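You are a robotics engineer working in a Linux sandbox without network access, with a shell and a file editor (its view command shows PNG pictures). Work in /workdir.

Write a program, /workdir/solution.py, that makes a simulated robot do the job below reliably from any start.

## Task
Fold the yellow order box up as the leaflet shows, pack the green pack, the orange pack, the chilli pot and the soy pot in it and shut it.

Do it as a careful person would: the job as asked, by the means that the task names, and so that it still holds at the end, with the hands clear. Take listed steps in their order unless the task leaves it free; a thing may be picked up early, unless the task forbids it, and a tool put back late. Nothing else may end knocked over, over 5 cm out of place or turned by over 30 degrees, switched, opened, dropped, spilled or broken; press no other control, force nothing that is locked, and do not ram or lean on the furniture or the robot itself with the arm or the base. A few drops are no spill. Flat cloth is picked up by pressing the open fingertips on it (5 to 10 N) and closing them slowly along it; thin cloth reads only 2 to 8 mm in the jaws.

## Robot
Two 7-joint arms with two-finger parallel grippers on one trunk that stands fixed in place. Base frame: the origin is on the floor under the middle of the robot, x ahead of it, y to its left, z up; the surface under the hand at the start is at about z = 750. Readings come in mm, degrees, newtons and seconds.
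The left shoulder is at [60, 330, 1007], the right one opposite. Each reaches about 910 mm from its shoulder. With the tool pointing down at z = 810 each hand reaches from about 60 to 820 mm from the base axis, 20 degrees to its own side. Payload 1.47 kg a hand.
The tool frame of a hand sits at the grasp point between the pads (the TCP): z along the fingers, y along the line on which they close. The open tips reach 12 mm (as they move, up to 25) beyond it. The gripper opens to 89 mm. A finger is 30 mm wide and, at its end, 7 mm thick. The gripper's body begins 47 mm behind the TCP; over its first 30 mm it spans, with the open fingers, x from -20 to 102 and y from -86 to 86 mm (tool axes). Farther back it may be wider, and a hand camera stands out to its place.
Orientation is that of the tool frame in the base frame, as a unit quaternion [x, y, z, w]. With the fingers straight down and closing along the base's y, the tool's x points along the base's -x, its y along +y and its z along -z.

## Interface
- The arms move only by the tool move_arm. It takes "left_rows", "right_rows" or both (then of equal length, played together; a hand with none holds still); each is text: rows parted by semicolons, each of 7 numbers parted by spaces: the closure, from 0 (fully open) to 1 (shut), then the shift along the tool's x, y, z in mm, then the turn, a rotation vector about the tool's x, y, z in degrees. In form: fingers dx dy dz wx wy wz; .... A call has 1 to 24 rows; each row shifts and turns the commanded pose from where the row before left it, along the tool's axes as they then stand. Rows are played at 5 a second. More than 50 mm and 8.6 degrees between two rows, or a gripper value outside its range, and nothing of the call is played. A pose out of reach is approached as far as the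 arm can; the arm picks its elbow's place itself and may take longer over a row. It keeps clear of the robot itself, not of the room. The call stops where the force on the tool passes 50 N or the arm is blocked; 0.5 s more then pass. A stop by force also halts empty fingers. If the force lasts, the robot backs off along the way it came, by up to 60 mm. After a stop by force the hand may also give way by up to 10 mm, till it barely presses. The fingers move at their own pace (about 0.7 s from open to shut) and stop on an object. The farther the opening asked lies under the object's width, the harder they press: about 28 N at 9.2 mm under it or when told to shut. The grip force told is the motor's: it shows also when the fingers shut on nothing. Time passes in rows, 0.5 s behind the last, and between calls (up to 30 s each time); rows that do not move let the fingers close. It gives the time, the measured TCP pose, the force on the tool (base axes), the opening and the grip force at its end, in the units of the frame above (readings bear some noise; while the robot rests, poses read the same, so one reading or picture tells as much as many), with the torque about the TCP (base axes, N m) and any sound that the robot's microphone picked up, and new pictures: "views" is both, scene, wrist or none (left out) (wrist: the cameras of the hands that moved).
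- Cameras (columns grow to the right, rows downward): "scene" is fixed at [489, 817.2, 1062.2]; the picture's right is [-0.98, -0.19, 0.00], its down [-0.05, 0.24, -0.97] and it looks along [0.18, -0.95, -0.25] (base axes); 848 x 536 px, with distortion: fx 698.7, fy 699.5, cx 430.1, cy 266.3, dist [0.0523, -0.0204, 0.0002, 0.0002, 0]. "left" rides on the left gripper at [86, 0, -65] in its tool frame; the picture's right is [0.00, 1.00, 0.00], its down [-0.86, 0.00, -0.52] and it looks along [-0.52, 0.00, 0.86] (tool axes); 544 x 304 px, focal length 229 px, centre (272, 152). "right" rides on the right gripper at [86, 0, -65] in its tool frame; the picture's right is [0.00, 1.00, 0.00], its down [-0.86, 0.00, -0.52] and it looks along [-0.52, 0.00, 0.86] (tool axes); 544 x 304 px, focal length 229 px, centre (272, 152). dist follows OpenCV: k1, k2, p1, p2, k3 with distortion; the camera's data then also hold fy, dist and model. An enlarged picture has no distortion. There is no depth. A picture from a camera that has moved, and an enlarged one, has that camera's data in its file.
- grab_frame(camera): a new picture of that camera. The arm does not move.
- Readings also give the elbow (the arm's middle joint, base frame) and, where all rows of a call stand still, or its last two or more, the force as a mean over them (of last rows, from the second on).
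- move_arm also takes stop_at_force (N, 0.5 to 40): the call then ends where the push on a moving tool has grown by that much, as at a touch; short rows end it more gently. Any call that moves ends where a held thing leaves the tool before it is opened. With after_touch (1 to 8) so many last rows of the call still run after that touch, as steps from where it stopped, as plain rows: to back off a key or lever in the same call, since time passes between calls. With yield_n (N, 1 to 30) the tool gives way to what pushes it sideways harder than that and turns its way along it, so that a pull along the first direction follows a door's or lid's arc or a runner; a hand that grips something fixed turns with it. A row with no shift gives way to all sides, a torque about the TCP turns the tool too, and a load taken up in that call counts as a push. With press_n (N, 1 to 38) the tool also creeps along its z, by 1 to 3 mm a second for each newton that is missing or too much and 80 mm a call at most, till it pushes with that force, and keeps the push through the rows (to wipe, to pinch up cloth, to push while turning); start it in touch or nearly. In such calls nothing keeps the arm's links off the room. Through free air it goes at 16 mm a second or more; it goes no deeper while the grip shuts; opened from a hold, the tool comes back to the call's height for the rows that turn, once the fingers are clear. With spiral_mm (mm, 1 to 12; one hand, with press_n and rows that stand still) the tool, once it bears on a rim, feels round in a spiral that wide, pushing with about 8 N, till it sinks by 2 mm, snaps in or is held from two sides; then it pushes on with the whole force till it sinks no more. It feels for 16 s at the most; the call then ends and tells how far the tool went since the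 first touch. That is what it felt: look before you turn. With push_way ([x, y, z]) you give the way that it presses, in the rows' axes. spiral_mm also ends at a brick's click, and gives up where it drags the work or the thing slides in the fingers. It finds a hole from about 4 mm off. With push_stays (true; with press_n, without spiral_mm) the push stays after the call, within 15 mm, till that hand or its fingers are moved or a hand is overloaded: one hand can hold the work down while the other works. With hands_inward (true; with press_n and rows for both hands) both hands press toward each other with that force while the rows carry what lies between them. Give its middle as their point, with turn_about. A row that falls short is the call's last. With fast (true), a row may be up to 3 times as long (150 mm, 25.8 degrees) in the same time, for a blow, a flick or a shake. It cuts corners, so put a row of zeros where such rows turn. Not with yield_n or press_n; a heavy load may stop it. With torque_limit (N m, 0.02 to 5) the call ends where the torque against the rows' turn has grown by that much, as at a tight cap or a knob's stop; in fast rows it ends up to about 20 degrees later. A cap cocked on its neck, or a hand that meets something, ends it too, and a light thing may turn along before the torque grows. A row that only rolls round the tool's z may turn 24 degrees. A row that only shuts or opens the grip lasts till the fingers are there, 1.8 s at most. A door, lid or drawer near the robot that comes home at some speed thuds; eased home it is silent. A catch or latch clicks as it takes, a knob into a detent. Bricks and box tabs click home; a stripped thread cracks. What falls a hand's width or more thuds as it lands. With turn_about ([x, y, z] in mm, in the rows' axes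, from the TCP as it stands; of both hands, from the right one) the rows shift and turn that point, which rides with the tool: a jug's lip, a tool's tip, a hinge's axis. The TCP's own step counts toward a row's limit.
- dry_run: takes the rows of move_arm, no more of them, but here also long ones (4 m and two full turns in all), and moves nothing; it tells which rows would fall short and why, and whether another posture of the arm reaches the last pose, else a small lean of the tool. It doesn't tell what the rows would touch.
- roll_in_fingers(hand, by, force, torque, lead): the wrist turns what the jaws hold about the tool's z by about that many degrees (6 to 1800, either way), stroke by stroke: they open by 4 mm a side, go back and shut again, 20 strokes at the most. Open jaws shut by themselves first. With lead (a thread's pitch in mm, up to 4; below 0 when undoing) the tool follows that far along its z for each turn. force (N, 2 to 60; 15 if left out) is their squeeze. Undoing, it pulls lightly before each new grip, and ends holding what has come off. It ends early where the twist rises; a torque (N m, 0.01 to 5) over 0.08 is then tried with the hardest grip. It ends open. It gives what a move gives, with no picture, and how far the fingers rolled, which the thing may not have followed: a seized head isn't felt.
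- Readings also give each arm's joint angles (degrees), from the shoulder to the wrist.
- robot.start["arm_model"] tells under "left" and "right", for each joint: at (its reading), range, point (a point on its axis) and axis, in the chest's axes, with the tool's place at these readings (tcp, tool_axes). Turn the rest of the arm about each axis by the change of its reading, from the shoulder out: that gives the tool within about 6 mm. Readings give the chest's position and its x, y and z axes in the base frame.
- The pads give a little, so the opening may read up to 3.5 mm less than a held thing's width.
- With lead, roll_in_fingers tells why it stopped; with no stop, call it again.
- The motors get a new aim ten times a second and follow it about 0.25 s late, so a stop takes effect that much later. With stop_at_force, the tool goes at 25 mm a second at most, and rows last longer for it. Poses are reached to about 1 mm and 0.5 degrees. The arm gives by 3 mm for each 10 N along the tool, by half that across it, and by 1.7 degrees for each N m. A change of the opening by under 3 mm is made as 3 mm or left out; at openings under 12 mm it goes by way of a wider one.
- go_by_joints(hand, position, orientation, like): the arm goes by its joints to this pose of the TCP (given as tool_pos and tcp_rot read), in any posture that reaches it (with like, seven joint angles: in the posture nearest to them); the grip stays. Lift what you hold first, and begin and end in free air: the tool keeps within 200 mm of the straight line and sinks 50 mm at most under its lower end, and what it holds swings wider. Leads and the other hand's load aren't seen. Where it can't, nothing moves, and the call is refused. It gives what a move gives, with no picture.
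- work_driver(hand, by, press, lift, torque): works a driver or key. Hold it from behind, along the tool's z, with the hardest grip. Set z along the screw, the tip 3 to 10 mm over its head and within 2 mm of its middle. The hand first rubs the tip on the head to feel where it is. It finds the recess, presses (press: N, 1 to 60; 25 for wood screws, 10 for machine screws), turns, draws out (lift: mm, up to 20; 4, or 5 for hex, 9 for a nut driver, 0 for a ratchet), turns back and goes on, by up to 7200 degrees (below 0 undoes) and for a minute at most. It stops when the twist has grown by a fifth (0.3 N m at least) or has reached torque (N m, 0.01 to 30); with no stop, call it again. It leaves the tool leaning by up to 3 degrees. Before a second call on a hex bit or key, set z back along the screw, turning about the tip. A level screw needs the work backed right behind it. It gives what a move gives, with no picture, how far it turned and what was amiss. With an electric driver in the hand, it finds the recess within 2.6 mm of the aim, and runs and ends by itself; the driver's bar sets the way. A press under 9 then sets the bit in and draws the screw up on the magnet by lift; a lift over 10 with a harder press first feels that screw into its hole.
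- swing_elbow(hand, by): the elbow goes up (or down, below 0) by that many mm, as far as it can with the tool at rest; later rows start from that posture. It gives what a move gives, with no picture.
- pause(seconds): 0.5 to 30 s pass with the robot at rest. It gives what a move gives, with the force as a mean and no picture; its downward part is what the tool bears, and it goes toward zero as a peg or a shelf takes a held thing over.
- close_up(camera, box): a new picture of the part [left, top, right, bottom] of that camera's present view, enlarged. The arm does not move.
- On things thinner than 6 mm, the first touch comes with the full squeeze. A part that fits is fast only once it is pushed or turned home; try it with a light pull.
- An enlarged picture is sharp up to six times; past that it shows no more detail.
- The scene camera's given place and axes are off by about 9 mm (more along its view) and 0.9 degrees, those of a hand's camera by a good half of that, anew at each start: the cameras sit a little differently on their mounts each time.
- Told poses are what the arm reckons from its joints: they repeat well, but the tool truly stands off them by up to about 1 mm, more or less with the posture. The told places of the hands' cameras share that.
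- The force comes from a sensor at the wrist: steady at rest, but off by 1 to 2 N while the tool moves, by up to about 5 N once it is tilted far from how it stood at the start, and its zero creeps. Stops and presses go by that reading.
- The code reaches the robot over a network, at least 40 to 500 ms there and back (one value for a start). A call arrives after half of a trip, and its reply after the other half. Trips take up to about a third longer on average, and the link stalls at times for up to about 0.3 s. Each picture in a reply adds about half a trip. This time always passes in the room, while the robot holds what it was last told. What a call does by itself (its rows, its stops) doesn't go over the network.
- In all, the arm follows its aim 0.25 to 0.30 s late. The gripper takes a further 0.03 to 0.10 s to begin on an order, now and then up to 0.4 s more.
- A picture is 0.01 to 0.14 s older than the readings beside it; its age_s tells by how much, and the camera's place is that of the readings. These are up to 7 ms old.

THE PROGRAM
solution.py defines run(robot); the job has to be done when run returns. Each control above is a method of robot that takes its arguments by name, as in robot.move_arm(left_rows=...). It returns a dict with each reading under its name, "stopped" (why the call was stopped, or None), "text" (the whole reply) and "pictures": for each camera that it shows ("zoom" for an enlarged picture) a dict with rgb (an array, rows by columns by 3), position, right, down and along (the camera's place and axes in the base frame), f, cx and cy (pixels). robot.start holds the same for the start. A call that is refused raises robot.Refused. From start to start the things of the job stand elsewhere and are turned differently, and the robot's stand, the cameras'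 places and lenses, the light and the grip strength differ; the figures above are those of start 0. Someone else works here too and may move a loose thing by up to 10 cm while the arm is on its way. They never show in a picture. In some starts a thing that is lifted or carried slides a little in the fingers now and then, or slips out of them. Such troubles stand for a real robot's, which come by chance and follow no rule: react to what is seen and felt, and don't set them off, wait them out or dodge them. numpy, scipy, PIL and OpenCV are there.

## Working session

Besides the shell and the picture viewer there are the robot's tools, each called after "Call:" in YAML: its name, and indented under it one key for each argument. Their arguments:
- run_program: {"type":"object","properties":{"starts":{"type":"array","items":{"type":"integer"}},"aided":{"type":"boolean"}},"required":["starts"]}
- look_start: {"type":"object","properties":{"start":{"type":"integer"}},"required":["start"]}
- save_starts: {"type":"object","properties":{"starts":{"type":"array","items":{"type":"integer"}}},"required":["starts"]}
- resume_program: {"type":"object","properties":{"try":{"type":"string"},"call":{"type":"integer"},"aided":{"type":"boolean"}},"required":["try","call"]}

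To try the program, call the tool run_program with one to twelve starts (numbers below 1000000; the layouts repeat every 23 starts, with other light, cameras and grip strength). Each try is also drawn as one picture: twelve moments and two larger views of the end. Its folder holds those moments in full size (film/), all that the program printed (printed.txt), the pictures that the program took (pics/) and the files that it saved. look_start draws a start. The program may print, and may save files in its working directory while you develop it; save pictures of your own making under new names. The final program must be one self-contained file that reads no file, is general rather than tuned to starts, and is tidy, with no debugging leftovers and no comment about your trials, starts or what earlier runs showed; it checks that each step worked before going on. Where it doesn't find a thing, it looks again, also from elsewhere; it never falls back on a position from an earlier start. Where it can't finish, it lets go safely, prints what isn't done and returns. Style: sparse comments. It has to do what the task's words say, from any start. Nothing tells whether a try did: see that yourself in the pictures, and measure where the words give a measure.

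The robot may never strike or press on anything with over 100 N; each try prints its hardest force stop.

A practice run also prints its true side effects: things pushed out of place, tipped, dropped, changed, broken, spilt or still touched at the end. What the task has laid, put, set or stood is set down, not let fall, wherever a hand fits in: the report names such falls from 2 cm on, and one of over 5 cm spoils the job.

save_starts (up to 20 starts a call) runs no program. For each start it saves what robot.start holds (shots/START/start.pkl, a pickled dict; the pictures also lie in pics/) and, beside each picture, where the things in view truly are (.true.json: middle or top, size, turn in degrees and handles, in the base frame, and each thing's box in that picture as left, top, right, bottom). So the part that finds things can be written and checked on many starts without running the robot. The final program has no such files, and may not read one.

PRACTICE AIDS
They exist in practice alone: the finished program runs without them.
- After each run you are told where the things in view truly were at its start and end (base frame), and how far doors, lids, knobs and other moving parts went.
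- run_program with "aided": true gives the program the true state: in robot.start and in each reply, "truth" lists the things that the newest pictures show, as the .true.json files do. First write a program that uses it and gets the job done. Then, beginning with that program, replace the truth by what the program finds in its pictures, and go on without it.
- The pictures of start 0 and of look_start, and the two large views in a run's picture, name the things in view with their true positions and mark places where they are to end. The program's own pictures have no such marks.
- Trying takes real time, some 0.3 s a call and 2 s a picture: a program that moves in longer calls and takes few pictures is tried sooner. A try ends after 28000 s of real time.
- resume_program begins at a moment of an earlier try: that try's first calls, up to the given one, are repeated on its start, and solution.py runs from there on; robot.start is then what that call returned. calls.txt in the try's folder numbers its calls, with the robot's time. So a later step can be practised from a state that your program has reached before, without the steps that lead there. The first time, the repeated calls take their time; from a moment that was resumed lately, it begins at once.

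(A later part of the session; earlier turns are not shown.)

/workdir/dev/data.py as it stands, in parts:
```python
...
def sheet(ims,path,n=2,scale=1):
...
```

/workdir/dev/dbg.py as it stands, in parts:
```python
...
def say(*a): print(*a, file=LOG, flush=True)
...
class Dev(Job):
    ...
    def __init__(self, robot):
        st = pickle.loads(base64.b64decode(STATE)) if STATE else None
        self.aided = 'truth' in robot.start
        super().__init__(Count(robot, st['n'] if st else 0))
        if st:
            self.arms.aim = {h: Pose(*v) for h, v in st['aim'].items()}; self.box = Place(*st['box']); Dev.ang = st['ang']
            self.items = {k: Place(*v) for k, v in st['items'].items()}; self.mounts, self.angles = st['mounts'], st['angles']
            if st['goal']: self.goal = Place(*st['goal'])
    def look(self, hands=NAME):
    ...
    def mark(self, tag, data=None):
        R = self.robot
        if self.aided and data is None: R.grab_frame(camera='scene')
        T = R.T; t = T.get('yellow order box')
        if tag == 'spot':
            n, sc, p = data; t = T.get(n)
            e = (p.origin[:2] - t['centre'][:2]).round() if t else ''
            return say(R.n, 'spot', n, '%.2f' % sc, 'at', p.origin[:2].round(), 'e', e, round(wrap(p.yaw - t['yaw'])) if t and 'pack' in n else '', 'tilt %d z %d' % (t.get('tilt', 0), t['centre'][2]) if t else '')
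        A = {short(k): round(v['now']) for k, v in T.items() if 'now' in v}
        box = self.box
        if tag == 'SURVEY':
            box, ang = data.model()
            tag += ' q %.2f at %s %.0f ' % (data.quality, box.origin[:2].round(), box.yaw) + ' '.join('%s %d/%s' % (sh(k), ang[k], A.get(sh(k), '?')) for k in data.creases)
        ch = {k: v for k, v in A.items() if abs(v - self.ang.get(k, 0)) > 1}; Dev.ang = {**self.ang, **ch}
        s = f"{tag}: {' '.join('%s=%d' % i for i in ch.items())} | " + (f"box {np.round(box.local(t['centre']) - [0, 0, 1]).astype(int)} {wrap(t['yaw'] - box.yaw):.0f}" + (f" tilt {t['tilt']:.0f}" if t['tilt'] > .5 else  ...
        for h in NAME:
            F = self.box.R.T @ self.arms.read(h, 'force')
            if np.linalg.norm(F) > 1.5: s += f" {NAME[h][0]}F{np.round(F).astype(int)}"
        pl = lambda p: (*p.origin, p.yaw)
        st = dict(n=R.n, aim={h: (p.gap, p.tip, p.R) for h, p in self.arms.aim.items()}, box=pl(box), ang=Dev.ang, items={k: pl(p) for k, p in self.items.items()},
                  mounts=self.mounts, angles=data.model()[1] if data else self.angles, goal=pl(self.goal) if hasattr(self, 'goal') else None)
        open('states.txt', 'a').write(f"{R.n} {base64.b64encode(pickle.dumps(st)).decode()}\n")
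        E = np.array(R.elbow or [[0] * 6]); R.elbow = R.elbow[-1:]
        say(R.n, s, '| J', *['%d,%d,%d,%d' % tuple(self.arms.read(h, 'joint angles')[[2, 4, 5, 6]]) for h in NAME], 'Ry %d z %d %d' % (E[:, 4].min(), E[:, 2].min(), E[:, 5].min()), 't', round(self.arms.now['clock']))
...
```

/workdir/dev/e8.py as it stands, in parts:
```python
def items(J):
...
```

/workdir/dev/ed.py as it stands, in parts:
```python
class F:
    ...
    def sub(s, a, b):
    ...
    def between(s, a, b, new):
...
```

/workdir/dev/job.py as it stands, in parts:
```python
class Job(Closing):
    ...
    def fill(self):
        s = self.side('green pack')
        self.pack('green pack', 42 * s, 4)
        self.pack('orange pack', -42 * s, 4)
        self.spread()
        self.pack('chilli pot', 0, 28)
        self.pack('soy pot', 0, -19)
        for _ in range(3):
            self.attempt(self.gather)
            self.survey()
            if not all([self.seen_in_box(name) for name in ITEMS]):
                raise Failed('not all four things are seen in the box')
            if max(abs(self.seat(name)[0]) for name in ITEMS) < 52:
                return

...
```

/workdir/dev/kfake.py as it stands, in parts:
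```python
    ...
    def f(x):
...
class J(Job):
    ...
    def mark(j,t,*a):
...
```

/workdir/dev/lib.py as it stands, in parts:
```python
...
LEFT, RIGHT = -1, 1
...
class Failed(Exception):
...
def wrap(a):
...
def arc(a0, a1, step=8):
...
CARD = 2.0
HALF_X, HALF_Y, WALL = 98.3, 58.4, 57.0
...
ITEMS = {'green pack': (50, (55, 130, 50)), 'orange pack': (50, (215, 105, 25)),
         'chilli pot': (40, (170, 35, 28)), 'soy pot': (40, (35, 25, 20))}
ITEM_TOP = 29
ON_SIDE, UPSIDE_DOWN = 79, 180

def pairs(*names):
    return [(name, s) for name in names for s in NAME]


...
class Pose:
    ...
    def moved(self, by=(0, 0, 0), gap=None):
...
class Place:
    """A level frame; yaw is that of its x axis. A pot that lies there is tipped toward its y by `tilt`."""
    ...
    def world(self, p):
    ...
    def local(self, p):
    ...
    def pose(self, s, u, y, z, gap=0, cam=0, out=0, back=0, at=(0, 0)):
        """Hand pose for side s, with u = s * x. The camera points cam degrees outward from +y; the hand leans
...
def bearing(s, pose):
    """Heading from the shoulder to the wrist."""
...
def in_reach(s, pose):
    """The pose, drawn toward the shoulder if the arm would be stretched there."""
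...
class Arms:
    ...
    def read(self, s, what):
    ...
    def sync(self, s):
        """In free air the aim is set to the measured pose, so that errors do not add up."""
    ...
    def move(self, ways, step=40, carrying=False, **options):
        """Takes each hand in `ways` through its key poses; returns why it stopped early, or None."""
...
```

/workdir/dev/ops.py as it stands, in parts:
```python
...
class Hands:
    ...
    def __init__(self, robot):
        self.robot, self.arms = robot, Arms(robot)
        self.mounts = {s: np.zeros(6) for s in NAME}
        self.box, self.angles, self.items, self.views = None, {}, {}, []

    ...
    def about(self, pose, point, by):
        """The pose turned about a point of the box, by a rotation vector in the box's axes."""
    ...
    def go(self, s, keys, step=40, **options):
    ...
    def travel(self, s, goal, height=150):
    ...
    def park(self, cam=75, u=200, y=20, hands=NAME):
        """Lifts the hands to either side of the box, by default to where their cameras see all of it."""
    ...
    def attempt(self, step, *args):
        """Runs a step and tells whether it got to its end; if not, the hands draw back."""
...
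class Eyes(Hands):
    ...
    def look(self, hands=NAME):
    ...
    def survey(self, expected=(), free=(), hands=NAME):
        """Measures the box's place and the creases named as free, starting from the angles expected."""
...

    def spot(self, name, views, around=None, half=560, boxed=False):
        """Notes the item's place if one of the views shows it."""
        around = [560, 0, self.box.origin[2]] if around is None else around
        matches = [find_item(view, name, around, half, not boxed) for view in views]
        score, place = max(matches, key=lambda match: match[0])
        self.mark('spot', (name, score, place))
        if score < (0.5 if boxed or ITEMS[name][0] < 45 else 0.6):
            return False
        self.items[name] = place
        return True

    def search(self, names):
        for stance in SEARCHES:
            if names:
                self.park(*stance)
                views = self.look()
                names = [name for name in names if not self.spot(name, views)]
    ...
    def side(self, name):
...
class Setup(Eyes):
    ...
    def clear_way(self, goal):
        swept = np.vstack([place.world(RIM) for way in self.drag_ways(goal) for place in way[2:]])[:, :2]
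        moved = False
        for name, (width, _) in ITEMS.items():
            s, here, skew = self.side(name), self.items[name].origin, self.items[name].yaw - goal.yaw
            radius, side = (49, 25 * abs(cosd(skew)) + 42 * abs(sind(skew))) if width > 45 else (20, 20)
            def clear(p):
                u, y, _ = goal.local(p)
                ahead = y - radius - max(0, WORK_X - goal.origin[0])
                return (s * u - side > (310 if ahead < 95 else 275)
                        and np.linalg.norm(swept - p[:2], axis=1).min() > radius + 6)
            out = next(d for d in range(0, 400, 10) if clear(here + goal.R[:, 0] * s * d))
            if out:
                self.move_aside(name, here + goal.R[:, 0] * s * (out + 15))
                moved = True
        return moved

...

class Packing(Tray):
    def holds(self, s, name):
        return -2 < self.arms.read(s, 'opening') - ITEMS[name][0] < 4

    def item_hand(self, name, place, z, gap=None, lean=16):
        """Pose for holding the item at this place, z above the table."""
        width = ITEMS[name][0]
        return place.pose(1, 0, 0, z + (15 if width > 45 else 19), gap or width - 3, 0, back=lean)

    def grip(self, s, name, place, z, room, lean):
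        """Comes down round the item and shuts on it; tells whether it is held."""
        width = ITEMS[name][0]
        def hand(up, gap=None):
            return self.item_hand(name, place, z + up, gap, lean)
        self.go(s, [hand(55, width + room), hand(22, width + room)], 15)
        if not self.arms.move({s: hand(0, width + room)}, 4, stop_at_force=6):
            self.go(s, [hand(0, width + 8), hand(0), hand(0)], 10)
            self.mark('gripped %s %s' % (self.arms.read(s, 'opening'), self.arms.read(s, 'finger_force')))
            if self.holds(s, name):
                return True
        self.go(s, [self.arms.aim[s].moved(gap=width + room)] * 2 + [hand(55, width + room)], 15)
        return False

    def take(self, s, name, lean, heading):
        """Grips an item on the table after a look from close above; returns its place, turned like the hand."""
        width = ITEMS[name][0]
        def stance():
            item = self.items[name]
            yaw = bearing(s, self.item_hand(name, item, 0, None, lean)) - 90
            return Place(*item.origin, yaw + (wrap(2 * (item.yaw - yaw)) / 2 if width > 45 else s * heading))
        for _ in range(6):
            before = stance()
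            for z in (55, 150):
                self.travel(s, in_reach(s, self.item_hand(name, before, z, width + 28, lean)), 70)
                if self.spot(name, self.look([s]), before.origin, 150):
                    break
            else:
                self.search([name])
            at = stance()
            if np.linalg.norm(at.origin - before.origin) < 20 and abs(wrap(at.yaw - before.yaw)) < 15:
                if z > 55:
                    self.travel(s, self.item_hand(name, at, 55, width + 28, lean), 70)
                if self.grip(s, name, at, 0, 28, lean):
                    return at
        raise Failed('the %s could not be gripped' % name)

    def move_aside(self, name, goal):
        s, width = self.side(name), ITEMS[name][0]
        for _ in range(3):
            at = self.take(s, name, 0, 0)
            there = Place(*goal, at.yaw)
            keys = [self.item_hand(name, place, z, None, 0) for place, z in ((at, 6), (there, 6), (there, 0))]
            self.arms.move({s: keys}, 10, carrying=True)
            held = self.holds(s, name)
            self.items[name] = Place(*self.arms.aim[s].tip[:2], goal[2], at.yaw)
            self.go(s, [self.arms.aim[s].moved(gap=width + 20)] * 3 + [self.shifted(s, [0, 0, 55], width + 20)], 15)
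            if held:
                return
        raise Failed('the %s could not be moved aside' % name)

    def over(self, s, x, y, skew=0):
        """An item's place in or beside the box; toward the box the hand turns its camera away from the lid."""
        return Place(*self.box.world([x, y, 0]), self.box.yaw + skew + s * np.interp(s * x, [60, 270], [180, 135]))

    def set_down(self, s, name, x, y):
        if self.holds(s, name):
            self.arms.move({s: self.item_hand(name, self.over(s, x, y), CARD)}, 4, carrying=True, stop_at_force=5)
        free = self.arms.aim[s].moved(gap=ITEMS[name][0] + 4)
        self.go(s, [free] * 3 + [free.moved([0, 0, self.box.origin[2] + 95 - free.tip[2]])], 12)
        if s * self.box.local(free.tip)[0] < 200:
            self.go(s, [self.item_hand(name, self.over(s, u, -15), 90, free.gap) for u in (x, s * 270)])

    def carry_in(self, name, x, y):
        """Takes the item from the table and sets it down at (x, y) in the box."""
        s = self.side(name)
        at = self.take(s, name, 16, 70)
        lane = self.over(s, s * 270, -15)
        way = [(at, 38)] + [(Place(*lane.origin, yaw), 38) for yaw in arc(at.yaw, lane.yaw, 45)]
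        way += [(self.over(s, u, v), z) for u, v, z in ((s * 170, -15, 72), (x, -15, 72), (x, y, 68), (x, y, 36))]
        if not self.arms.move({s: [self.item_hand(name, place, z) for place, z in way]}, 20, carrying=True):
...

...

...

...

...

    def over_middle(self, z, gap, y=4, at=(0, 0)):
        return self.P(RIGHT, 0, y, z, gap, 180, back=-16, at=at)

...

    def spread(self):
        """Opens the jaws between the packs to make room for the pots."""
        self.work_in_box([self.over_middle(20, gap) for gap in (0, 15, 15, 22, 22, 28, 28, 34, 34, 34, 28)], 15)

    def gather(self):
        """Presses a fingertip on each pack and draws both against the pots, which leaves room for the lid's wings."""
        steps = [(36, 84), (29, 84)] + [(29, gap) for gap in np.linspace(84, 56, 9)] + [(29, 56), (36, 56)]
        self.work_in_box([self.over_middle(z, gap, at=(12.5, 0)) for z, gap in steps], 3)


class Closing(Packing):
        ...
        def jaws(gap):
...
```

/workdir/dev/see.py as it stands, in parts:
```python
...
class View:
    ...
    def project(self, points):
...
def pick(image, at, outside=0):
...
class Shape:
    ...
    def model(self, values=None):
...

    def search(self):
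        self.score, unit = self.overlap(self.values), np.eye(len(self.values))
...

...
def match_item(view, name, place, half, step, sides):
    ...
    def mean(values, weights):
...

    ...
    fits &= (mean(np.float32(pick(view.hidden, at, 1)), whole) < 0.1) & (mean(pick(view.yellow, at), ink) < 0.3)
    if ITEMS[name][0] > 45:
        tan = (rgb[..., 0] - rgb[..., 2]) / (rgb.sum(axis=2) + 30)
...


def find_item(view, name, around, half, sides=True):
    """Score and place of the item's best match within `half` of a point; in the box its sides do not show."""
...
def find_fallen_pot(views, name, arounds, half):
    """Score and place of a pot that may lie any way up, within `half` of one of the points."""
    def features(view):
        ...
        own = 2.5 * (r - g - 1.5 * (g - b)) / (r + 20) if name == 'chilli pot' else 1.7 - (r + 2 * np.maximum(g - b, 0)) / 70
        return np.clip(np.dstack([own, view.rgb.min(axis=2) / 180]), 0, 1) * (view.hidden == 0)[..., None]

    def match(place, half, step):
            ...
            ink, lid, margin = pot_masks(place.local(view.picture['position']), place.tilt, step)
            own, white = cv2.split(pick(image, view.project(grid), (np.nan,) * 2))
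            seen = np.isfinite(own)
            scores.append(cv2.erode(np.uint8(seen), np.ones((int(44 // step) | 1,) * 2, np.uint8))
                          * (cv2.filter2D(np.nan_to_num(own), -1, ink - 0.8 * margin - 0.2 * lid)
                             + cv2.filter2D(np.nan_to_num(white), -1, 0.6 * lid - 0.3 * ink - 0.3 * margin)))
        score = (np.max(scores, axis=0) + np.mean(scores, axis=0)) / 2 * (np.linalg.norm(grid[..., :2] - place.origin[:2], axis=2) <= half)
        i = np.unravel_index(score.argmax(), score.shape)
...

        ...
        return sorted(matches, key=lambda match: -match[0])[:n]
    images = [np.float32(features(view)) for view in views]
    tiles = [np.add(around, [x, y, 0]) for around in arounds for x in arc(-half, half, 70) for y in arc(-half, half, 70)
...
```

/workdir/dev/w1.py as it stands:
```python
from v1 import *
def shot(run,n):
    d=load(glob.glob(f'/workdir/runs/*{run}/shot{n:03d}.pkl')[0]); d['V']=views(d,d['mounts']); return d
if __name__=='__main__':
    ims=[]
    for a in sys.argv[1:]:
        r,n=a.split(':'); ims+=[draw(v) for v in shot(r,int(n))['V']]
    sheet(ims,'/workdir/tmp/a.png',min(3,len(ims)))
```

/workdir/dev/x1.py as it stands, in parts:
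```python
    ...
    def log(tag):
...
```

```bash
cd /workdir/dev && python - <<'E'
from ed import F
with F('see.py') as f:
    f.sub("score = (np.max(scores, axis=0) + np.mean(scores, axis=0)) / 2 * (np.linalg.norm(grid[..., :2] - place.origin[:2], axis=2) <= half)",
          "within = np.linalg.norm(grid[..., :2] - place.origin[:2], axis=2) <= half\n        score = (0.6 * np.max(scores, axis=0) + 0.4 * np.sum(scores, axis=0)) * within")
    f.sub('''            own, white = cv2.split(pick(image, view.project(grid), (np.nan,) * 2))
            seen = np.isfinite(own)
            scores.append(cv2.erode(np.uint8(seen), np.ones((int(44 // step) | 1,) * 2, np.uint8))
                          * (cv2.filter2D(np.nan_to_num(own), -1, ink - 0.8 * margin - 0.2 * lid)
                             + cv2.filter2D(np.nan_to_num(white), -1, 0.6 * lid - 0.3 * ink - 0.3 * margin)))
''','''            own, white, seen = cv2.split(pick(image, view.project(grid)))
            fit = cv2.filter2D(own, -1, ink - 0.8 * margin - 0.2 * lid) + cv2.filter2D(white, -1, 0.6 * lid - 0.3 * (ink + margin))
            scores.append(fit * (cv2.filter2D(seen, -1, margin) > 0.8))
''')
    f.sub("return np.clip(np.dstack([own, view.rgb.min(axis=2) / 180]), 0, 1) * (view.hidden == 0)[..., None]",
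          "return np.clip(cv2.merge([own, view.rgb.min(axis=2) / 180, np.ones_like(r)]), 0, 1) * (view.hidden == 0)[..., None]")
    f.sub("images = [np.float32(features(view)) for view in views]","images = [features(view) for view in views]")
with F('ops.py') as f:
    f.sub("self.box, self.angles, self.items, self.views = None, {}, {}, []","self.box, self.angles, self.views = None, {}, []\n        self.items, self.fallen, self.squeeze = {}, set(), 0")
    f.between("    def spot(self","    def search(self",'''    def spot(self, name, views, around=None, half=560, boxed=False):
        """Notes the item's place if the views show it. In the box, a fallen pot may lie on a pack."""
        if name in self.fallen and not is_pack(name):
            around = [*self.items[name].origin[:2], self.box.origin[2]] if around is None else around
            levels = [np.add(around, [0, 0, up]) for up in (0, ITEM_TOP)[:1 + boxed]]
            score, place = find_fallen_pot(views, name, levels, min(half, 300))
        else:
            around = [560, 0, self.box.origin[2]] if around is None else around
            score, place = max((find_item(view, name, around, half, not boxed) for view in views), key=lambda match: match[0])
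        self.mark('spot', (name, score, place))
        if score < (0.6 if is_pack(name) and not boxed else 0.5):
            return False
        self.items[name] = place
        return True

''')
    f.sub("if width > 45 else (20, 20)","if is_pack(name) else (20, 20)")
    f.sub("for name, (width, _) in ITEMS.items():\n            s, here","for name in ITEMS:\n            s, here")
    f.between("class Packing(Tray):","    def over_middle(",'''class Packing(Tray):
    def holds(self, s):
        return 1.5 < self.arms.read(s, 'opening') - self.squeeze < 8

    def item_hand(self, name, place, z, gap=None, lean=16):
        """Pose for holding the item at this place, z above the table."""
        x, y, _ = place.origin
        return Place(x, y, self.box.origin[2], place.yaw).pose(
            1, 0, 0, z + (15 if is_pack(name) else 9), gap or self.squeeze, back=lean)

    def grip(self, s, name, place, z, room, lean):
        """Comes down round the item and closes on it no further than needed; tells whether it is held."""
        width = ITEMS[name][0]
        def hand(up, gap=None):
            return self.item_hand(name, place, z + up, gap, lean)
        self.go(s, [hand(55, width + room), hand(28, width + room)], 15)
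        if not self.arms.move({s: hand(0, width + room)}, 4, stop_at_force=6):
            self.go(s, hand(0, width + 8), 10)
            for self.squeeze in [47] if is_pack(name) else [35, 31, 27][:1 + 2 * (name in self.fallen)]:
                self.go(s, [hand(0)] * 2, 10)
                self.mark('gripped %s %s' % (self.arms.read(s, 'opening'), self.arms.read(s, 'finger_force')))
                if self.holds(s):
                    return True
        self.go(s, [self.arms.aim[s].moved(gap=width + room)] * 2 + [hand(55, width + room)], 15)
        return False

    def take(self, s, name, lean):
        """Grips an item on the table after a look from close above; returns its place, turned like the hand."""
        width = ITEMS[name][0]
        def stance():
            item = self.items[name]
            keyed = is_pack(name) or item.tilt == ON_SIDE
            # Near the standing box the camera has to point away from it.
            inward = -50 if lean and np.linalg.norm(item.origin - self.box.origin) < 230 else 70 * (lean and not keyed)
            yaw = bearing(s, self.item_hand(name, item, 0, width, lean)) - 90 + s * inward
            return Place(*item.origin, yaw + keyed * wrap(2 * (item.yaw - yaw)) / 2)
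        for _ in range(6):
            before = stance()
            for z in (65, 150):
                self.travel(s, in_reach(s, self.item_hand(name, before, z, width + 28, lean)), 70 + 170 * (name in self.fallen))
                if self.spot(name, self.look([s]), before.origin, 150):
                    break
            else:
                self.search([name])
            at = stance()
            if np.linalg.norm(at.origin - before.origin) < 20 and abs(wrap(at.yaw - before.yaw)) < 15:
                if z > 65:
                    self.travel(s, self.item_hand(name, at, 55, width + 28, lean), 70)
                if self.grip(s, name, at, 0, 28, lean):
                    return at
        raise Failed('the %s could not be gripped' % name)

    def carry(self, s, name, way, step=20):
        """Takes the held item along a way of (place, height, gap, lean) and notes where it got to, or was lost."""
        stop = self.arms.move({s: [self.item_hand(name, *key) for key in way]}, step, carrying=True)
        self.items[name] = Place(*self.arms.aim[s].tip[:2], self.box.origin[2], way[-1][0].yaw)
        self.mark('carried %s' % self.holds(s))
        if not self.holds(s):
            print('The %s slipped out of the fingers.' % name)
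            self.fallen.add(name)
        elif stop:
            raise Failed('the %s was stopped on its way' % name)
        else:
            self.arms.sync(s)

    def set_down(self, s, name, level, room):
        """Lowers what is still held until it stands, lets go and lifts the hand."""
        here = self.arms.aim[s]
        if self.holds(s):
            foot = self.item_hand(name, self.box, level).tip[2]
            self.arms.move({s: here.moved([0, 0, foot - here.tip[2]])}, 4, carrying=True, stop_at_force=5)
        free = self.arms.aim[s].moved(gap=ITEMS[name][0] + room)
        self.go(s, [free] * 3 + [free.moved([0, 0, self.box.origin[2] + 95 - free.tip[2]])], 12)

    def move_aside(self, name, goal):
        s = self.side(name)
        for _ in range(3):
            at = self.take(s, name, 0)
            self.carry(s, name, [(at, 6, None, 0), (Place(*goal, at.yaw), 6, None, 0)], 10)
            held = self.holds(s)
            self.set_down(s, name, 0, 20)
            if held:
                return
        raise Failed('the %s could not be moved aside' % name)

    def over(self, s, x, y, skew=0):
        """An item's place in or beside the box; toward the box the hand turns its camera away from the lid."""
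        return Place(*self.box.world([x, y, 0]), self.box.yaw + skew + s * np.interp(s * x, [60, 270], [180, 135]))

    def leave_in_box(self, s, name):
        self.set_down(s, name, CARD, 4)
        x = self.box.local(self.arms.aim[s].tip)[0]
        if abs(x) < 100:
            self.go(s, [self.item_hand(name, self.over(s, u, -15), 95, self.arms.aim[s].gap) for u in (x, s * 270)])

    def way_to(self, at, there):
        return [(at, 38)] + [(Place(*there.origin, yaw), 38) for yaw in arc(at.yaw, there.yaw, 45)]

    def turn_up(self, s, name, at):
        """Tips a fallen pot a quarter turn back. One whose lid faces away from the camera is first turned about."""
        pot = self.items[name]
        if pot.tilt == ON_SIDE and abs(wrap(at.yaw - pot.yaw)) > 90:
            self.carry(s, name, self.way_to(at, self.over(s, s * 270, -15)))
        else:
            there = Place(*self.box.world([s * 280, -15, 0]), self.box.yaw - s * 80)
            self.carry(s, name, self.way_to(at, there) + [(there, 22, None, -52)])
        self.set_down(s, name, 0, 20)

    def carry_in(self, name, x, y):
        """Takes the item from the table and sets it down at (x, y) in the box."""
        s = self.side(name)
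        at = self.take(s, name, 16)
        if self.items[name].tilt:
            return self.turn_up(s, name, at)
        way = [(self.over(s, u, v), z) for u, v, z in ((s * 170, -15, 72), (x, -15, 72), (x, y, 68), (x, y, 36))]
        self.carry(s, name, self.way_to(at, self.over(s, s * 270, -15)) + way)
        self.leave_in_box(s, name)

    def shift_in_box(self, name, x, y):
        """Takes up an item that lies elsewhere in the box and sets it down at (x, y), or on the table if it is tipped."""
        s, width, item, (u, v, skew) = self.side(name), ITEMS[name][0], self.items[name], self.seat(name)
        level = item.origin[2] - self.box.origin[2]
        # Between the packs there is only room for the thin ends of the fingers.
        z = level + 9 * (level < 10 and not is_pack(name))
        at = self.over(s, np.clip(u, width / 2 - 80, 80 - width / 2), np.clip(v, -33, 30), np.clip(skew, -35, 35))
        self.travel(s, self.item_hand(name, self.over(s, s * 270, -15), 95, width + 10), 240)
        self.go(s, [self.item_hand(name, place, 95, width + 10) for place in (self.over(s, u, -15), at)])
        if not self.grip(s, name, at, z, 10, 16):
            return self.leave_in_box(s, name)
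        if item.tilt:
            way = [(self.over(s, u, -15), z - level + up) for u, up in ((u, 72), (s * 170, 72), (s * 270, 38))]
            self.carry(s, name, [(at, z - level + 72)] + way)
            return self.set_down(s, name, 0, 20) if self.holds(s) else self.leave_in_box(s, name)
        lift = z - level + (36 if level > 10 or np.hypot(u - x, v - y) > 25 else 8)
        self.carry(s, name, [(at, lift), (self.over(s, x, y), lift)], 10)
        self.leave_in_box(s, name)

    def seat(self, name):
        """Where the item lies in the box's frame, and how far it is turned from a lie that suits the jaws."""
        item = self.items[name]
        period = 180 if is_pack(name) else 90 if item.tilt == ON_SIDE else 1
        return *self.box.local(item.origin)[:2], (item.yaw - self.box.yaw + period / 2) % period - period / 2

    def seen_in_box(self, name):
        if self.spot(name, self.views, self.box.world([0, 0, CARD]), 90, boxed=True):
            x, y, _ = self.seat(name)
            return abs(x) < HALF_X and abs(y) < HALF_Y
        if name in self.fallen or is_pack(name):
            return False
        self.fallen.add(name)
        return self.seen_in_box(name)

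    def stands(self, name):
        return not self.items[name].tilt and self.items[name].origin[2] < self.box.origin[2] + 10

    def pack(self, name, x, y):
        boxed = False
        for _ in range(10):
            self.attempt(self.shift_in_box if boxed else self.carry_in, name, x, y)
            self.survey()
            boxed = self.seen_in_box(name)
            if not boxed:
                self.search([name])
                continue
            u, v, skew = self.seat(name)
            if self.stands(name) and abs(u - x) < 10 and abs(v - y) < 12 and abs(skew) < 14:
                return
        raise Failed('the %s did not come to lie in its place' % name)

''')
    f.sub("(0, 15, 15, 22, 22, 28, 28, 34, 34, 34, 28)","(0, 15, 15, 22, 22, 28, 28, 34, 34, 40, 40, 45, 45, 45, 38)")
    f.sub("np.linspace(84, 56, 9)] + [(29, 56), (36, 56)]","np.linspace(84, 50, 11)] + [(29, 50), (36, 50)]")
with F('lib.py') as f:
    f.sub('''def pairs(*names):''','''def is_pack(name):
    return name.endswith('pack')


def pairs(*names):''')
with F('see.py') as f:
    f.s=f.s.replace("ITEMS[name][0] > 45","is_pack(name)")
with F('job.py') as f:
    f.sub('''            if not all([self.seen_in_box(name) for name in ITEMS]):
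                raise Failed('not all four things are seen in the box')''','''            if not all(self.seen_in_box(name) and self.stands(name) for name in ITEMS):
                raise Failed('not all four things are seen standing in the box')''')
with F('dbg.py') as f:
    f.sub("'tilt %d z %d' % (t.get('tilt', 0), t['centre'][2]) if t else '')","'tilt %d/%d z %d/%d yaw %d' % (p.tilt, t.get('tilt', 0), p.origin[2], t['centre'][2], p.yaw) if t else '', 'F' * (n in self.fallen))")
    f.sub("mounts=self.mounts, angles=data.model()","fallen=self.fallen, squeeze=self.squeeze, mounts=self.mounts, angles=data.model()")
    f.sub("pl = lambda p: (*p.origin, p.yaw)","pl = lambda p: (*p.origin, p.yaw, p.tilt)")
    f.sub("            if st['goal']:","            self.fallen, self.squeeze = st.get('fallen', set()), st.get('squeeze', 0)\n            if st['goal']:")
E
python w10.py | cut -c1-100; sed -n 1,60p kfake.py
```

```text
039_start3 394 soy 2 T 79 0 -> 0.69 tilt 79 lv 0 e0 y160 else 0.31 e307 3.9s
039_start3 398 soy 2 T 79 0 -> 0.77 tilt 79 lv 0 e0 y160 else 0.40 e423 4.0s
039_start3 402 soy 2 T 79 0 -> 0.74 tilt 79 lv 0 e1 y167 else 0.00 e291 3.9s
039_start3 377 soy 1 T 0 0 -> 0.68 tilt 0 lv 0 e1 y7 else 0.00 e315 2.1s
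039_start20 365 chi 2 T 79 31 -> 1.14 tilt 79 lv 31 e0 y340 else 0.22 e239 4.1s
039_start20 346 chi 1 T 0 0 -> 0.64 tilt 0 lv 0 e0 y0 else 0.00 e597 2.1s
039_start3 374 chi 2 T 0 0 -> 0.90 tilt 0 lv 2 e1 y7 else 0.15 e343 4.1s
# kinematics-only robot for checking postures
import sys; sys.path.insert(0,'/workdir/dev')
import kin,pickle
for f in ('lib','see','ops','job'): exec(open(f'/workdir/dev/{f}.py').read())
exec(open('/workdir/dev/frames.py').read())
def ik(s,p):
    b=bearing(s,p); q0=np.array([s*b,-10,0,60,0,70,s*wrap(b-lean_and_heading(p.R)[1])])
    def f(x):
        T=arm_frames(s,np.insert(x,2,0))[-1]; return np.r_[T[:3,3]-p.tcp,5*turn_of(T[:3,:3].T@p.R)]
    return np.insert(least_squares(f,np.delete(q0,2)).x,2,0)
class K:
    def __init__(r,poses,w=np.ones(7)):
        r.q={s:ik(s,p) for s,p in poses.items()}; r.p={s:(p.tcp,p.R,p.gap) for s,p in poses.items()}; r.H={s:[] for s in NAME}; r.w=w; r.jumps=[]; r.start={**pickle.load(open('/workdir/shots/0/start.pkl','rb')),**r.reply()}
    def reply(r):
        d=dict(stopped=None,text='',heard='click click')
        for s,n in NAME.items():
            p,R,g=r.p[s]; d.update({n+'_tool_pos':p,n+'_tcp_rot':Rot.from_matrix(R).as_quat(),n+'_opening':max(g,6),n+'_joint angles':r.q[s],n+'_force':[0,0,0],n+'_finger_force':0})
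        return d
    def move_arm(r,**a):
        for s,n in NAME.items():
            for row in a.get(n+'_rows','').split(';'):
                if not row: continue
                v=np.array(row.split(),float); p,R,_=r.p[s]
                for t in (.5,1):
                    r.q[s]=kin.track(n,r.q[s],p+R@v[1:4]*t,R@turn(v[4:]*t),r.w,3); r.H[s].append(np.r_[r.q[s],arm_frames(s,r.q[s])[3][:3,3]])
                r.p[s]=(p+R@v[1:4],R@turn(v[4:]),FULL*(1-v[0]))
        return r.reply()
    def go_by_joints(r,hand,position,orientation,like):
        s=LEFT if hand=='left' else RIGHT; R=Rot.from_quat(orientation).as_matrix(); p=Pose(0,position,R); p=p.moved(R[:,2]*reach(0))
        q=kin.track(hand,like,np.array(position),R); assert abs(q-like).max()<2,(q,like); r.jumps.append((s,r.q[s],q)); r.q[s]=q; r.p[s]=(np.array(position),R,r.p[s][2]); return r.reply()
class J(Job):
    def __init__(j,x,y,yaw=-90,w=np.ones(7),show=print):
        st=Place(np.clip(x,450,540),np.clip(y,-80,80),750,-90)
        super().__init__(K({s:st.pose(s,200,20,240,FULL,75) for s in NAME},w)); j.box=Place(x,y,750,yaw); j.show=show
    def bear_down(j,s,f): j.go(s,j.arms.aim[s].moved([0,0,750-j.arms.aim[s].tip[2]]),4)
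    def mark(j,t,*a):
        if t.startswith('press '): return
        R=j.robot; o=t[:12].ljust(12)
        for s in NAME:
            H=np.array(R.H[s] or [np.r_[R.q[s],0,0,0]]); R.H[s]=R.H[s][-1:]
            o+=' | %4d,%4d,%4d,%4d'%tuple(R.q[s][[2,4,5,6]])+' min6 %3d max7 %3d z %4d'%(H[:,5].min(),abs(H[:,6]).max(),H[:,9].min())+(' y %d'%H[:,8].min() if s>0 else '')
        j.show(o)
if __name__=='__main__':
    for x,y in ((530,36),(331,62)):
        j=J(x,y); j.start_back_crease(); j.park(); j.raise_front(); j.park(hands=[LEFT]); j.mark('park')
    j=J(530,-18,-92); j.roll_walls()
```

```bash
cd /workdir/dev && cat > k2.py <<'E'
from kfake import *
class J2(J):
    def holds(j,s): return True
    def spot(j,*a,**k): return True
    def look(j,*a): return []
for bx,by in ((485,-14),(530,50)):
  for s,p,yaw,tilt in ((LEFT,(510,271),-90,79),(LEFT,(510,271),90,79),(RIGHT,(537,-351),170,79),(RIGHT,(500,-160),0,79),(RIGHT,(500,-160),0,180)):
    out=[]
    j=J2(bx,by,show=out.append); j.items['soy pot']=Place(p[0],p[1]+by+14,750,yaw,tilt)
    j.carry_in('soy pot',0,0); j.park(); j.mark('park')
    print(bx,s,p,yaw,tilt,' ; '.join(o.split('|')[1 if s<0 else 2].replace('  ',' ').replace('  ',' ') for o in out))
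E
python k2.py
```

```text
485 -1 (510, 271) -90 79  -6, 5, 56, 2 min6 56 max7 92 z 1247  ;  -10, -47, 65, 147 min6 36 max7 147 z 1249  ;  0, 0, 68, 92 min6 63 max7 149 z 1241 
485 -1 (510, 271) 90 79  -6, 5, 56, 2 min6 56 max7 92 z 1247  ;  0, -29, 28, -94 min6 28 max7 94 z 1249  ;  9, 0, 68, 92 min6 22 max7 117 z 1289 
485 1 (537, -351) 170 79  -9, 32, 38, 66 min6 37 max7 90 z 1264 y -339 ;  -4, -52, 65, 148 min6 35 max7 148 z 1258 y -335 ;  0, 0, 68, 89 min6 62 max7 151 z 1247 y -347
485 1 (500, -160) 0 79  1, 29, 30, 80 min6 30 max7 98 z 1270 y -323 ;  6, -30, 26, -98 min6 26 max7 98 z 1273 y -328 ;  0, 0, 68, 89 min6 20 max7 122 z 1291 y -335
485 1 (500, -160) 0 180  0, 11, 53, 29 min6 53 max7 91 z 1246 y -320 ;  -5, -52, 65, 148 min6 35 max7 148 z 1247 y -328 ;  0, 0, 68, 89 min6 62 max7 150 z 1247 y -348
530 -1 (510, 271) -90 79  -4, 2, 56, -2 min6 55 max7 84 z 1249  ;  -22, -50, 57, 141 min6 36 max7 141 z 1246  ;  0, 0, 69, 84 min6 54 max7 143 z 1234 
530 -1 (510, 271) 90 79  -4, 2, 56, -2 min6 55 max7 84 z 1249  ;  5, -29, 26,-105 min6 26 max7 105 z 1250  ;  7, 0, 69, 84 min6 20 max7 128 z 1281 
530 1 (537, -351) 170 79  0, -20, 45, -53 min6 44 max7 95 z 1255 y -318 ;  6, -29, 32, -92 min6 32 max7 92 z 1257 y -304 ;  2, 0, 70, 95 min6 26 max7 115 z 1275 y -320
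530 1 (500, -160) 0 79  3, 28, 29, 89 min6 28 max7 105 z 1263 y -312 ;  16, -32, 33, -90 min6 29 max7 92 z 1254 y -312 ;  0, 0, 70, 95 min6 28 max7 116 z 1261 y -315
530 1 (500, -160) 0 180  5, 8, 55, 32 min6 55 max7 96 z 1233 y -297 ;  -16, -41, 67, 141 min6 39 max7 141 z 1225 y -311 ;  0, 0, 70, 95 min6 64 max7 142 z 1214 y -311
```

```bash
cd /workdir && cat > dev/x2.py <<'E'

class Inject(Dev):
    tricks = {}
    def carry_in(self, name, x, y):
        if not self.tricks.get(name): return super().carry_in(name, x, y)
        kind = self.tricks[name].pop(0); s = self.side(name); say('INJECT', name, kind)
        at = self.take(s, name, 16)
        if kind[0] == 'tip':
            there = Place(*self.box.world([s * 280, -15, 0]), self.box.yaw - s * 80)
            self.carry(s, name, self.way_to(at, there) + [(there, 22, None, -52)]); self.set_down(s, name, 0, 20)
        else:
            _, u, v, z = kind
            way = [(self.over(s, s * max(a, u), b), c) for a, b, c in ((170, -15, 72), (u, -15, 72), (u, v, z))]
            self.carry(s, name, self.way_to(at, self.over(s, s * 270, -15)) + way)
            self.go(s, [self.arms.aim[s].moved(gap=ITEMS[name][0] + 10)] * 3)
            self.leave_in_box(s, name)
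        self.fallen.add(name)
    def begin(self):
        a = self.arms.aim[LEFT]
        self.go(LEFT, [a.moved(gap=60)] * 3 + [a.moved([0, 0, 70], 60)], 15)
        self.park(); self.spread()
        self.tricks = {'chilli pot': [('tip',), ('tip',)], 'soy pot': [('tip',), ('drop', 60, 0, 40)]}
        self.pack('chilli pot', 0, 28)
        self.pack('soy pot', 0, -19)
        for _ in range(3):
            self.attempt(self.gather)
            self.survey()
            if not all(self.seen_in_box(name) and self.stands(name) for name in ITEMS):
                raise Failed('not all four things are seen standing in the box')
            if max(abs(self.seat(name)[0]) for name in ITEMS) < 52:
                return
    def fill(self): self.begin()
FIRST = 5
Job = Inject
E
./from 039_start20 350; ./mkdev dev/state.py dev/x2.py; cat L
```

```text
runs/039_start20 1939
#!/bin/bash
# ./L RUN_START [from to]  compact log
cd /workdir; grep -v 'left the tool' runs/*$1/log.txt | awk -v a=${2:-0} -v b=${3:-9999} '{n=($1+0>0)?$1:$2+0} n>=a&&n<=b || /^##|^FAIL/' | sed 's/ Ry / /; s/: *|/ |/' | cut -c1-${W:-170}
```

Call:
resume_program:
  try: "039_start20"
  call: 350
  aided: true

```text
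start 20: the program ran to its end; ended at 1405 s after 221 calls; force stops 0; side effects: none; picture: runs/045_start20/film.png
truly, at the start (base frame, mm): yellow order box middle [457.0, -72.0, 751.0], turned -111.0 degrees; green pack middle [479.0, 317.0, 764.0], turned -115.0 degrees; yellow order box inside top [461.0, -73.0, 752.0], turned -111.0 degrees; orange pack middle [502.0, -327.0, 764.0], turned -71.0 degrees; chilli pot middle [630.0, 297.0, 764.0], turned -119.0 degrees; soy pot middle [641.0, -343.0, 764.0], turned -115.0 degrees; yellow order box left front ear middle [420.0, 73.0, 751.0], turned to -0.0 degrees (shut 90.0, open 0.0); yellow order box left inner wall middle [524.0, 104.0, 751.0], turned to 0.0 degrees (shut 90.0, open 0.0); yellow order box right back ear middle [493.0, -216.0, 751.0], turned to 0.0 degrees (shut 90.0, open 0.0); yellow order box left wall top middle [513.0, 76.0, 751.0], turned to 0.0 degrees (shut 90.0, open 0.0); yellow order box right inner wall middle [390.0, -247.0, 751.0], turned to 0.0 degrees (shut 90.0, open 0.0); yellow order box right wall top middle [401.0, -219.0, 751.0], turned to 0.0 degrees (shut 90.0, open 0.0); yellow order box right outer wall middle [412.0, -190.0, 751.0], turned to -0.0 degrees (shut 90.0, open 0.0); yellow order box left outer wall middle [502.0, 47.0, 751.0], turned to -0.0 degrees (shut 90.0, open 0.0); yellow order box right lid wing middle [581.0, -238.0, 751.0], turned to 0.0 degrees (shut 90.0, open 0.0); yellow order box right front ear middle [334.0, -155.0, 751.0], turned to -0.0 degrees (shut 90.0, open 0.0)
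truly, at the end (base frame, mm): yellow order box middle [474.0, -12.0, 751.0], turned -91.0 degrees; green pack middle [480.0, 48.0, 766.0], turned 89.0 degrees; yellow order box inside top [478.0, -12.0, 752.0], turned -91.0 degrees; orange pack middle [478.0, -76.0, 766.0], turned 89.0 degrees; chilli pot middle [503.0, -14.0, 766.0], turned 104.0 degrees; soy pot middle [457.0, -287.0, 767.0], turned 60.0 degrees; yellow order box right lid wing middle [531.0, -125.0, 867.0], turned to 0.1 degrees (shut 90.0, open 0.0); yellow order box left lid wing middle [536.0, 98.0, 867.0], turned to 0.0 degrees (shut 90.0, open 0.0); yellow order box tuck flap middle [533.0, -13.0, 948.0], turned to 0.5 degrees (shut 90.0, open 0.0); yellow order box left wall top middle [476.0, 84.0, 808.0], turned to 95.5 degrees (shut 90.0, open 0.0); yellow order box right wall top middle [473.0, -109.0, 808.0], turned to 86.9 degrees (shut 90.0, open 0.0); yellow order box lid middle [534.0, -13.0, 865.0], turned to 0.7 degrees (shut 90.0, open 0.0); yellow order box left outer wall middle [476.0, 86.0, 780.0], turned to 89.6 degrees (shut 90.0, open 0.0); yellow order box right outer wall middle [473.0, -111.0, 780.0], turned to 89.5 degrees (shut 90.0, open 0.0); yellow order box right back ear middle [506.0, -109.0, 778.0], turned to 89.5 degrees (shut 90.0, open 0.0); yellow order box right inner wall middle [473.0, -106.0, 780.0], turned to 92.3 degrees (shut 90.0, open 0.0)
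truly, parts that move: yellow order box left front ear turns from 90 (shut) to 0 (open) degrees: -0 at the start, -0 to 89.5 on the way, 89.5 at the end; yellow order box left inner wall turns from 90 (shut) to 0 (open) degrees: 0 at the start, 0 to 83.8 on the way, 83.8 at the end; yellow order box right back ear turns from 90 (shut) to 0 (open) degrees: 0 at the start, 0 to 89.5 on the way, 89.5 at the end; yellow order box left wall top turns from 90 (shut) to 0 (open) degrees: 0 at the start, 0 to 95.6 on the way, 95.5 at the end; yellow order box right inner wall turns from 90 (shut) to 0 (open) degrees: 0 at the start, 0 to 92.3 on the way, 92.3 at the end; yellow order box right wall top turns from 90 (shut) to 0 (open) degrees: 0 at the start, 0 to 87 on the way, 86.9 at the end; yellow order box right outer wall turns from 90 (shut) to 0 (open) degrees: -0 at the start, -0 to 89.5 on the way, 89.5 at the end; yellow order box left outer wall turns from 90 (shut) to 0 (open) degrees: -0 at the start, -0 to 89.8 on the way, 89.6 at the end
Stopped: the soy pot did not come to lie in its place. Not done: packing; folding the lid's flaps; shutting the lid; .
```

```bash
cd /workdir && grep -v SURVEY runs/045_start20/log.txt | sed 's/| box [^|]*//; s/ z 1[0-9]* 1[0-9]*//' | cut -c1-150; cat runs/045_start20/printed.txt
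```

```text
## packing
INJECT chilli pot ('tip',)
366 spot chilli pot 0.66 at [708. 264.] e [0. 1.]  tilt 0/0 z 749/764 yaw 0 
371 gripped 38.6 6.4:  | J 5,-19,72,-50 -5,-7,26,-116 Ry -342 t 874
374 carried True:  | J 2,-51,69,150 -5,-8,26,-116 Ry -342 t 885
383 spot chilli pot 0.35 at [412. -83.] e [ -50. -345.]  tilt 79/79 z 751/767 yaw 100 F
389 spot chilli pot 0.83 at [461. 263.] e [-1.  1.]  tilt 79/79 z 749/767 yaw 173 F
INJECT chilli pot ('tip',)
396 spot chilli pot 0.72 at [462. 262.] e [0. 0.]  tilt 79/79 z 749/767 yaw 167 F
401 gripped 38.6 5.9:  | J -20,-23,32,-66 4,0,68,89 Ry -360 t 966
404 carried True:  | J -31,-40,59,142 4,0,68,89 Ry -321 t 975
411 spot chilli pot 0.38 at [411.  21.] e [ -52. -238.]  tilt 79/0 z 751/764 yaw 87 F
417 spot chilli pot 0.98 at [463. 259.] e [0. 0.]  tilt 0/0 z 749/764 yaw -7 F
424 spot chilli pot 0.46 at [464. 258.] e [ 1. -1.]  tilt 0/0 z 749/764 yaw 7 F
426 spot chilli pot 0.81 at [463. 258.] e [ 0. -1.]  tilt 0/0 z 749/764 yaw 7 F
432 gripped 38.6 5.9:  | J -6,-16,44,-41 6,0,68,89 Ry -355 t 1057
435 carried True:  | J 6,-25,29,-119 6,0,68,89 Ry -320 t 1064
442 spot chilli pot 1.10 at [505. -14.] e [1. 0.]  tilt 0/0 z 751/766 yaw 7 F
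INJECT soy pot ('tip',)
445 spot soy pot 0.72 at [ 640. -342.] e [-1.  0.]  tilt 0/0 z 749/764 yaw 0 
450 gripped 38.2 6.7:  | J 8,0,68,92 2,-21,55,-58 Ry -326 t 1097
453 carried True:  | J 8,0,68,92 3,-53,67,151 Ry -325 t 1107
458 spot soy pot 0.76 at [426.  49.] e [-31. 336.]  tilt 79/79 z 780/767 yaw 87 F
472 spot soy pot 0.76 at [426.  49.] e [-31. 336.]  tilt 79/79 z 780/767 yaw 87 F
484 spot soy pot 0.79 at [426.  48.] e [-31. 335.]  tilt 79/79 z 780/767 yaw 87 F
496 spot soy pot 0.79 at [426.  48.] e [-31. 335.]  tilt 79/79 z 780/767 yaw 87 F
508 spot soy pot 0.82 at [426.  50.] e [-31. 337.]  tilt 79/79 z 780/767 yaw 87 F
520 spot soy pot 0.81 at [426.  51.] e [-31. 338.]  tilt 79/79 z 780/767 yaw 87 F
534 spot soy pot 0.83 at [426.  51.] e [-31. 338.]  tilt 79/79 z 780/767 yaw 87 F
546 spot soy pot 0.76 at [426.  50.] e [-31. 337.]  tilt 79/79 z 780/767 yaw 87 F
558 spot soy pot 0.79 at [426.  50.] e [-31. 337.]  tilt 79/79 z 780/767 yaw 87 F
570 spot soy pot 0.78 at [426.  50.] e [-31. 337.]  tilt 79/79 z 780/767 yaw 87 F
FAILED Failed('the soy pot did not come to lie in its place') 
571 end:  | J 7,0,68,92 -9,-1,68,90 Ry -325 t 1403
Stopped: the soy pot did not come to lie in its place. Not done: packing; folding the lid's flaps; shutting the lid; .
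```

```bash
cd /workdir/dev && cat > w11.py <<'E'
from w1 import *
ims=[]
for r,n in [('045_start20',458),('039_start17',None),('039_start25',None)]:
    if n is None: n=[int(l.split()[0]) for l in open(f'/workdir/runs/{r}/log.txt') if 'spot soy' in l][-1]
    d=shot(r,n)
    for v in d['V']:
        u=v.project(np.array([*d['box'][:2],780.])).astype(int); h=62
        c=v.rgb[max(u[1]-h,0):u[1]+h,u[0]-h:u[0]+h]
        r_,g,b=cv2.split(c); own=np.clip(1.7-(r_+2*np.maximum(g-b,0))/70,0,1)
        ims+=[cv2.resize(np.clip(x,0,255).astype(np.uint8),(300,300),interpolation=cv2.INTER_CUBIC) for x in (c,np.dstack([own*255]*3))]
        if r[:3]=='045': print(c[::6,::6].reshape(-1,3)[own[::6,::6].ravel()>.6][::3].astype(int).tolist())
        else:
            p=v.project(np.array(d['T']['soy pot']['centre'])+[0,0,14]).astype(int); print('soy',v.rgb[p[1]-6:p[1]+7:4,p[0]-6:p[0]+7:4].reshape(-1,3)[::2].astype(int).tolist())
sheet(ims,'/workdir/tmp/a.png',4)
E
python w11.py
```

```text
[[29, 21, 3], [38, 18, 3]]
[[43, 33, 16], [23, 17, 2], [22, 16, 0], [27, 38, 19], [27, 15, 0]]
soy [[85, 103, 75], [186, 190, 189], [64, 56, 47], [110, 109, 103], [43, 37, 26], [130, 132, 126], [84, 79, 72], [39, 32, 24]]
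soy [[198, 189, 183], [106, 94, 87], [59, 52, 52], [62, 57, 59], [62, 55, 55], [228, 224, 230], [224, 223, 225], [62, 59, 65]]
soy [[154, 160, 156], [65, 56, 53], [35, 24, 17], [32, 23, 16], [107, 102, 98], [141, 139, 137], [77, 71, 65], [36, 28, 19]]
soy [[151, 145, 139], [180, 163, 156], [44, 40, 40], [53, 50, 61], [71, 67, 68], [193, 187, 191], [76, 74, 75], [60, 56, 64]]
```

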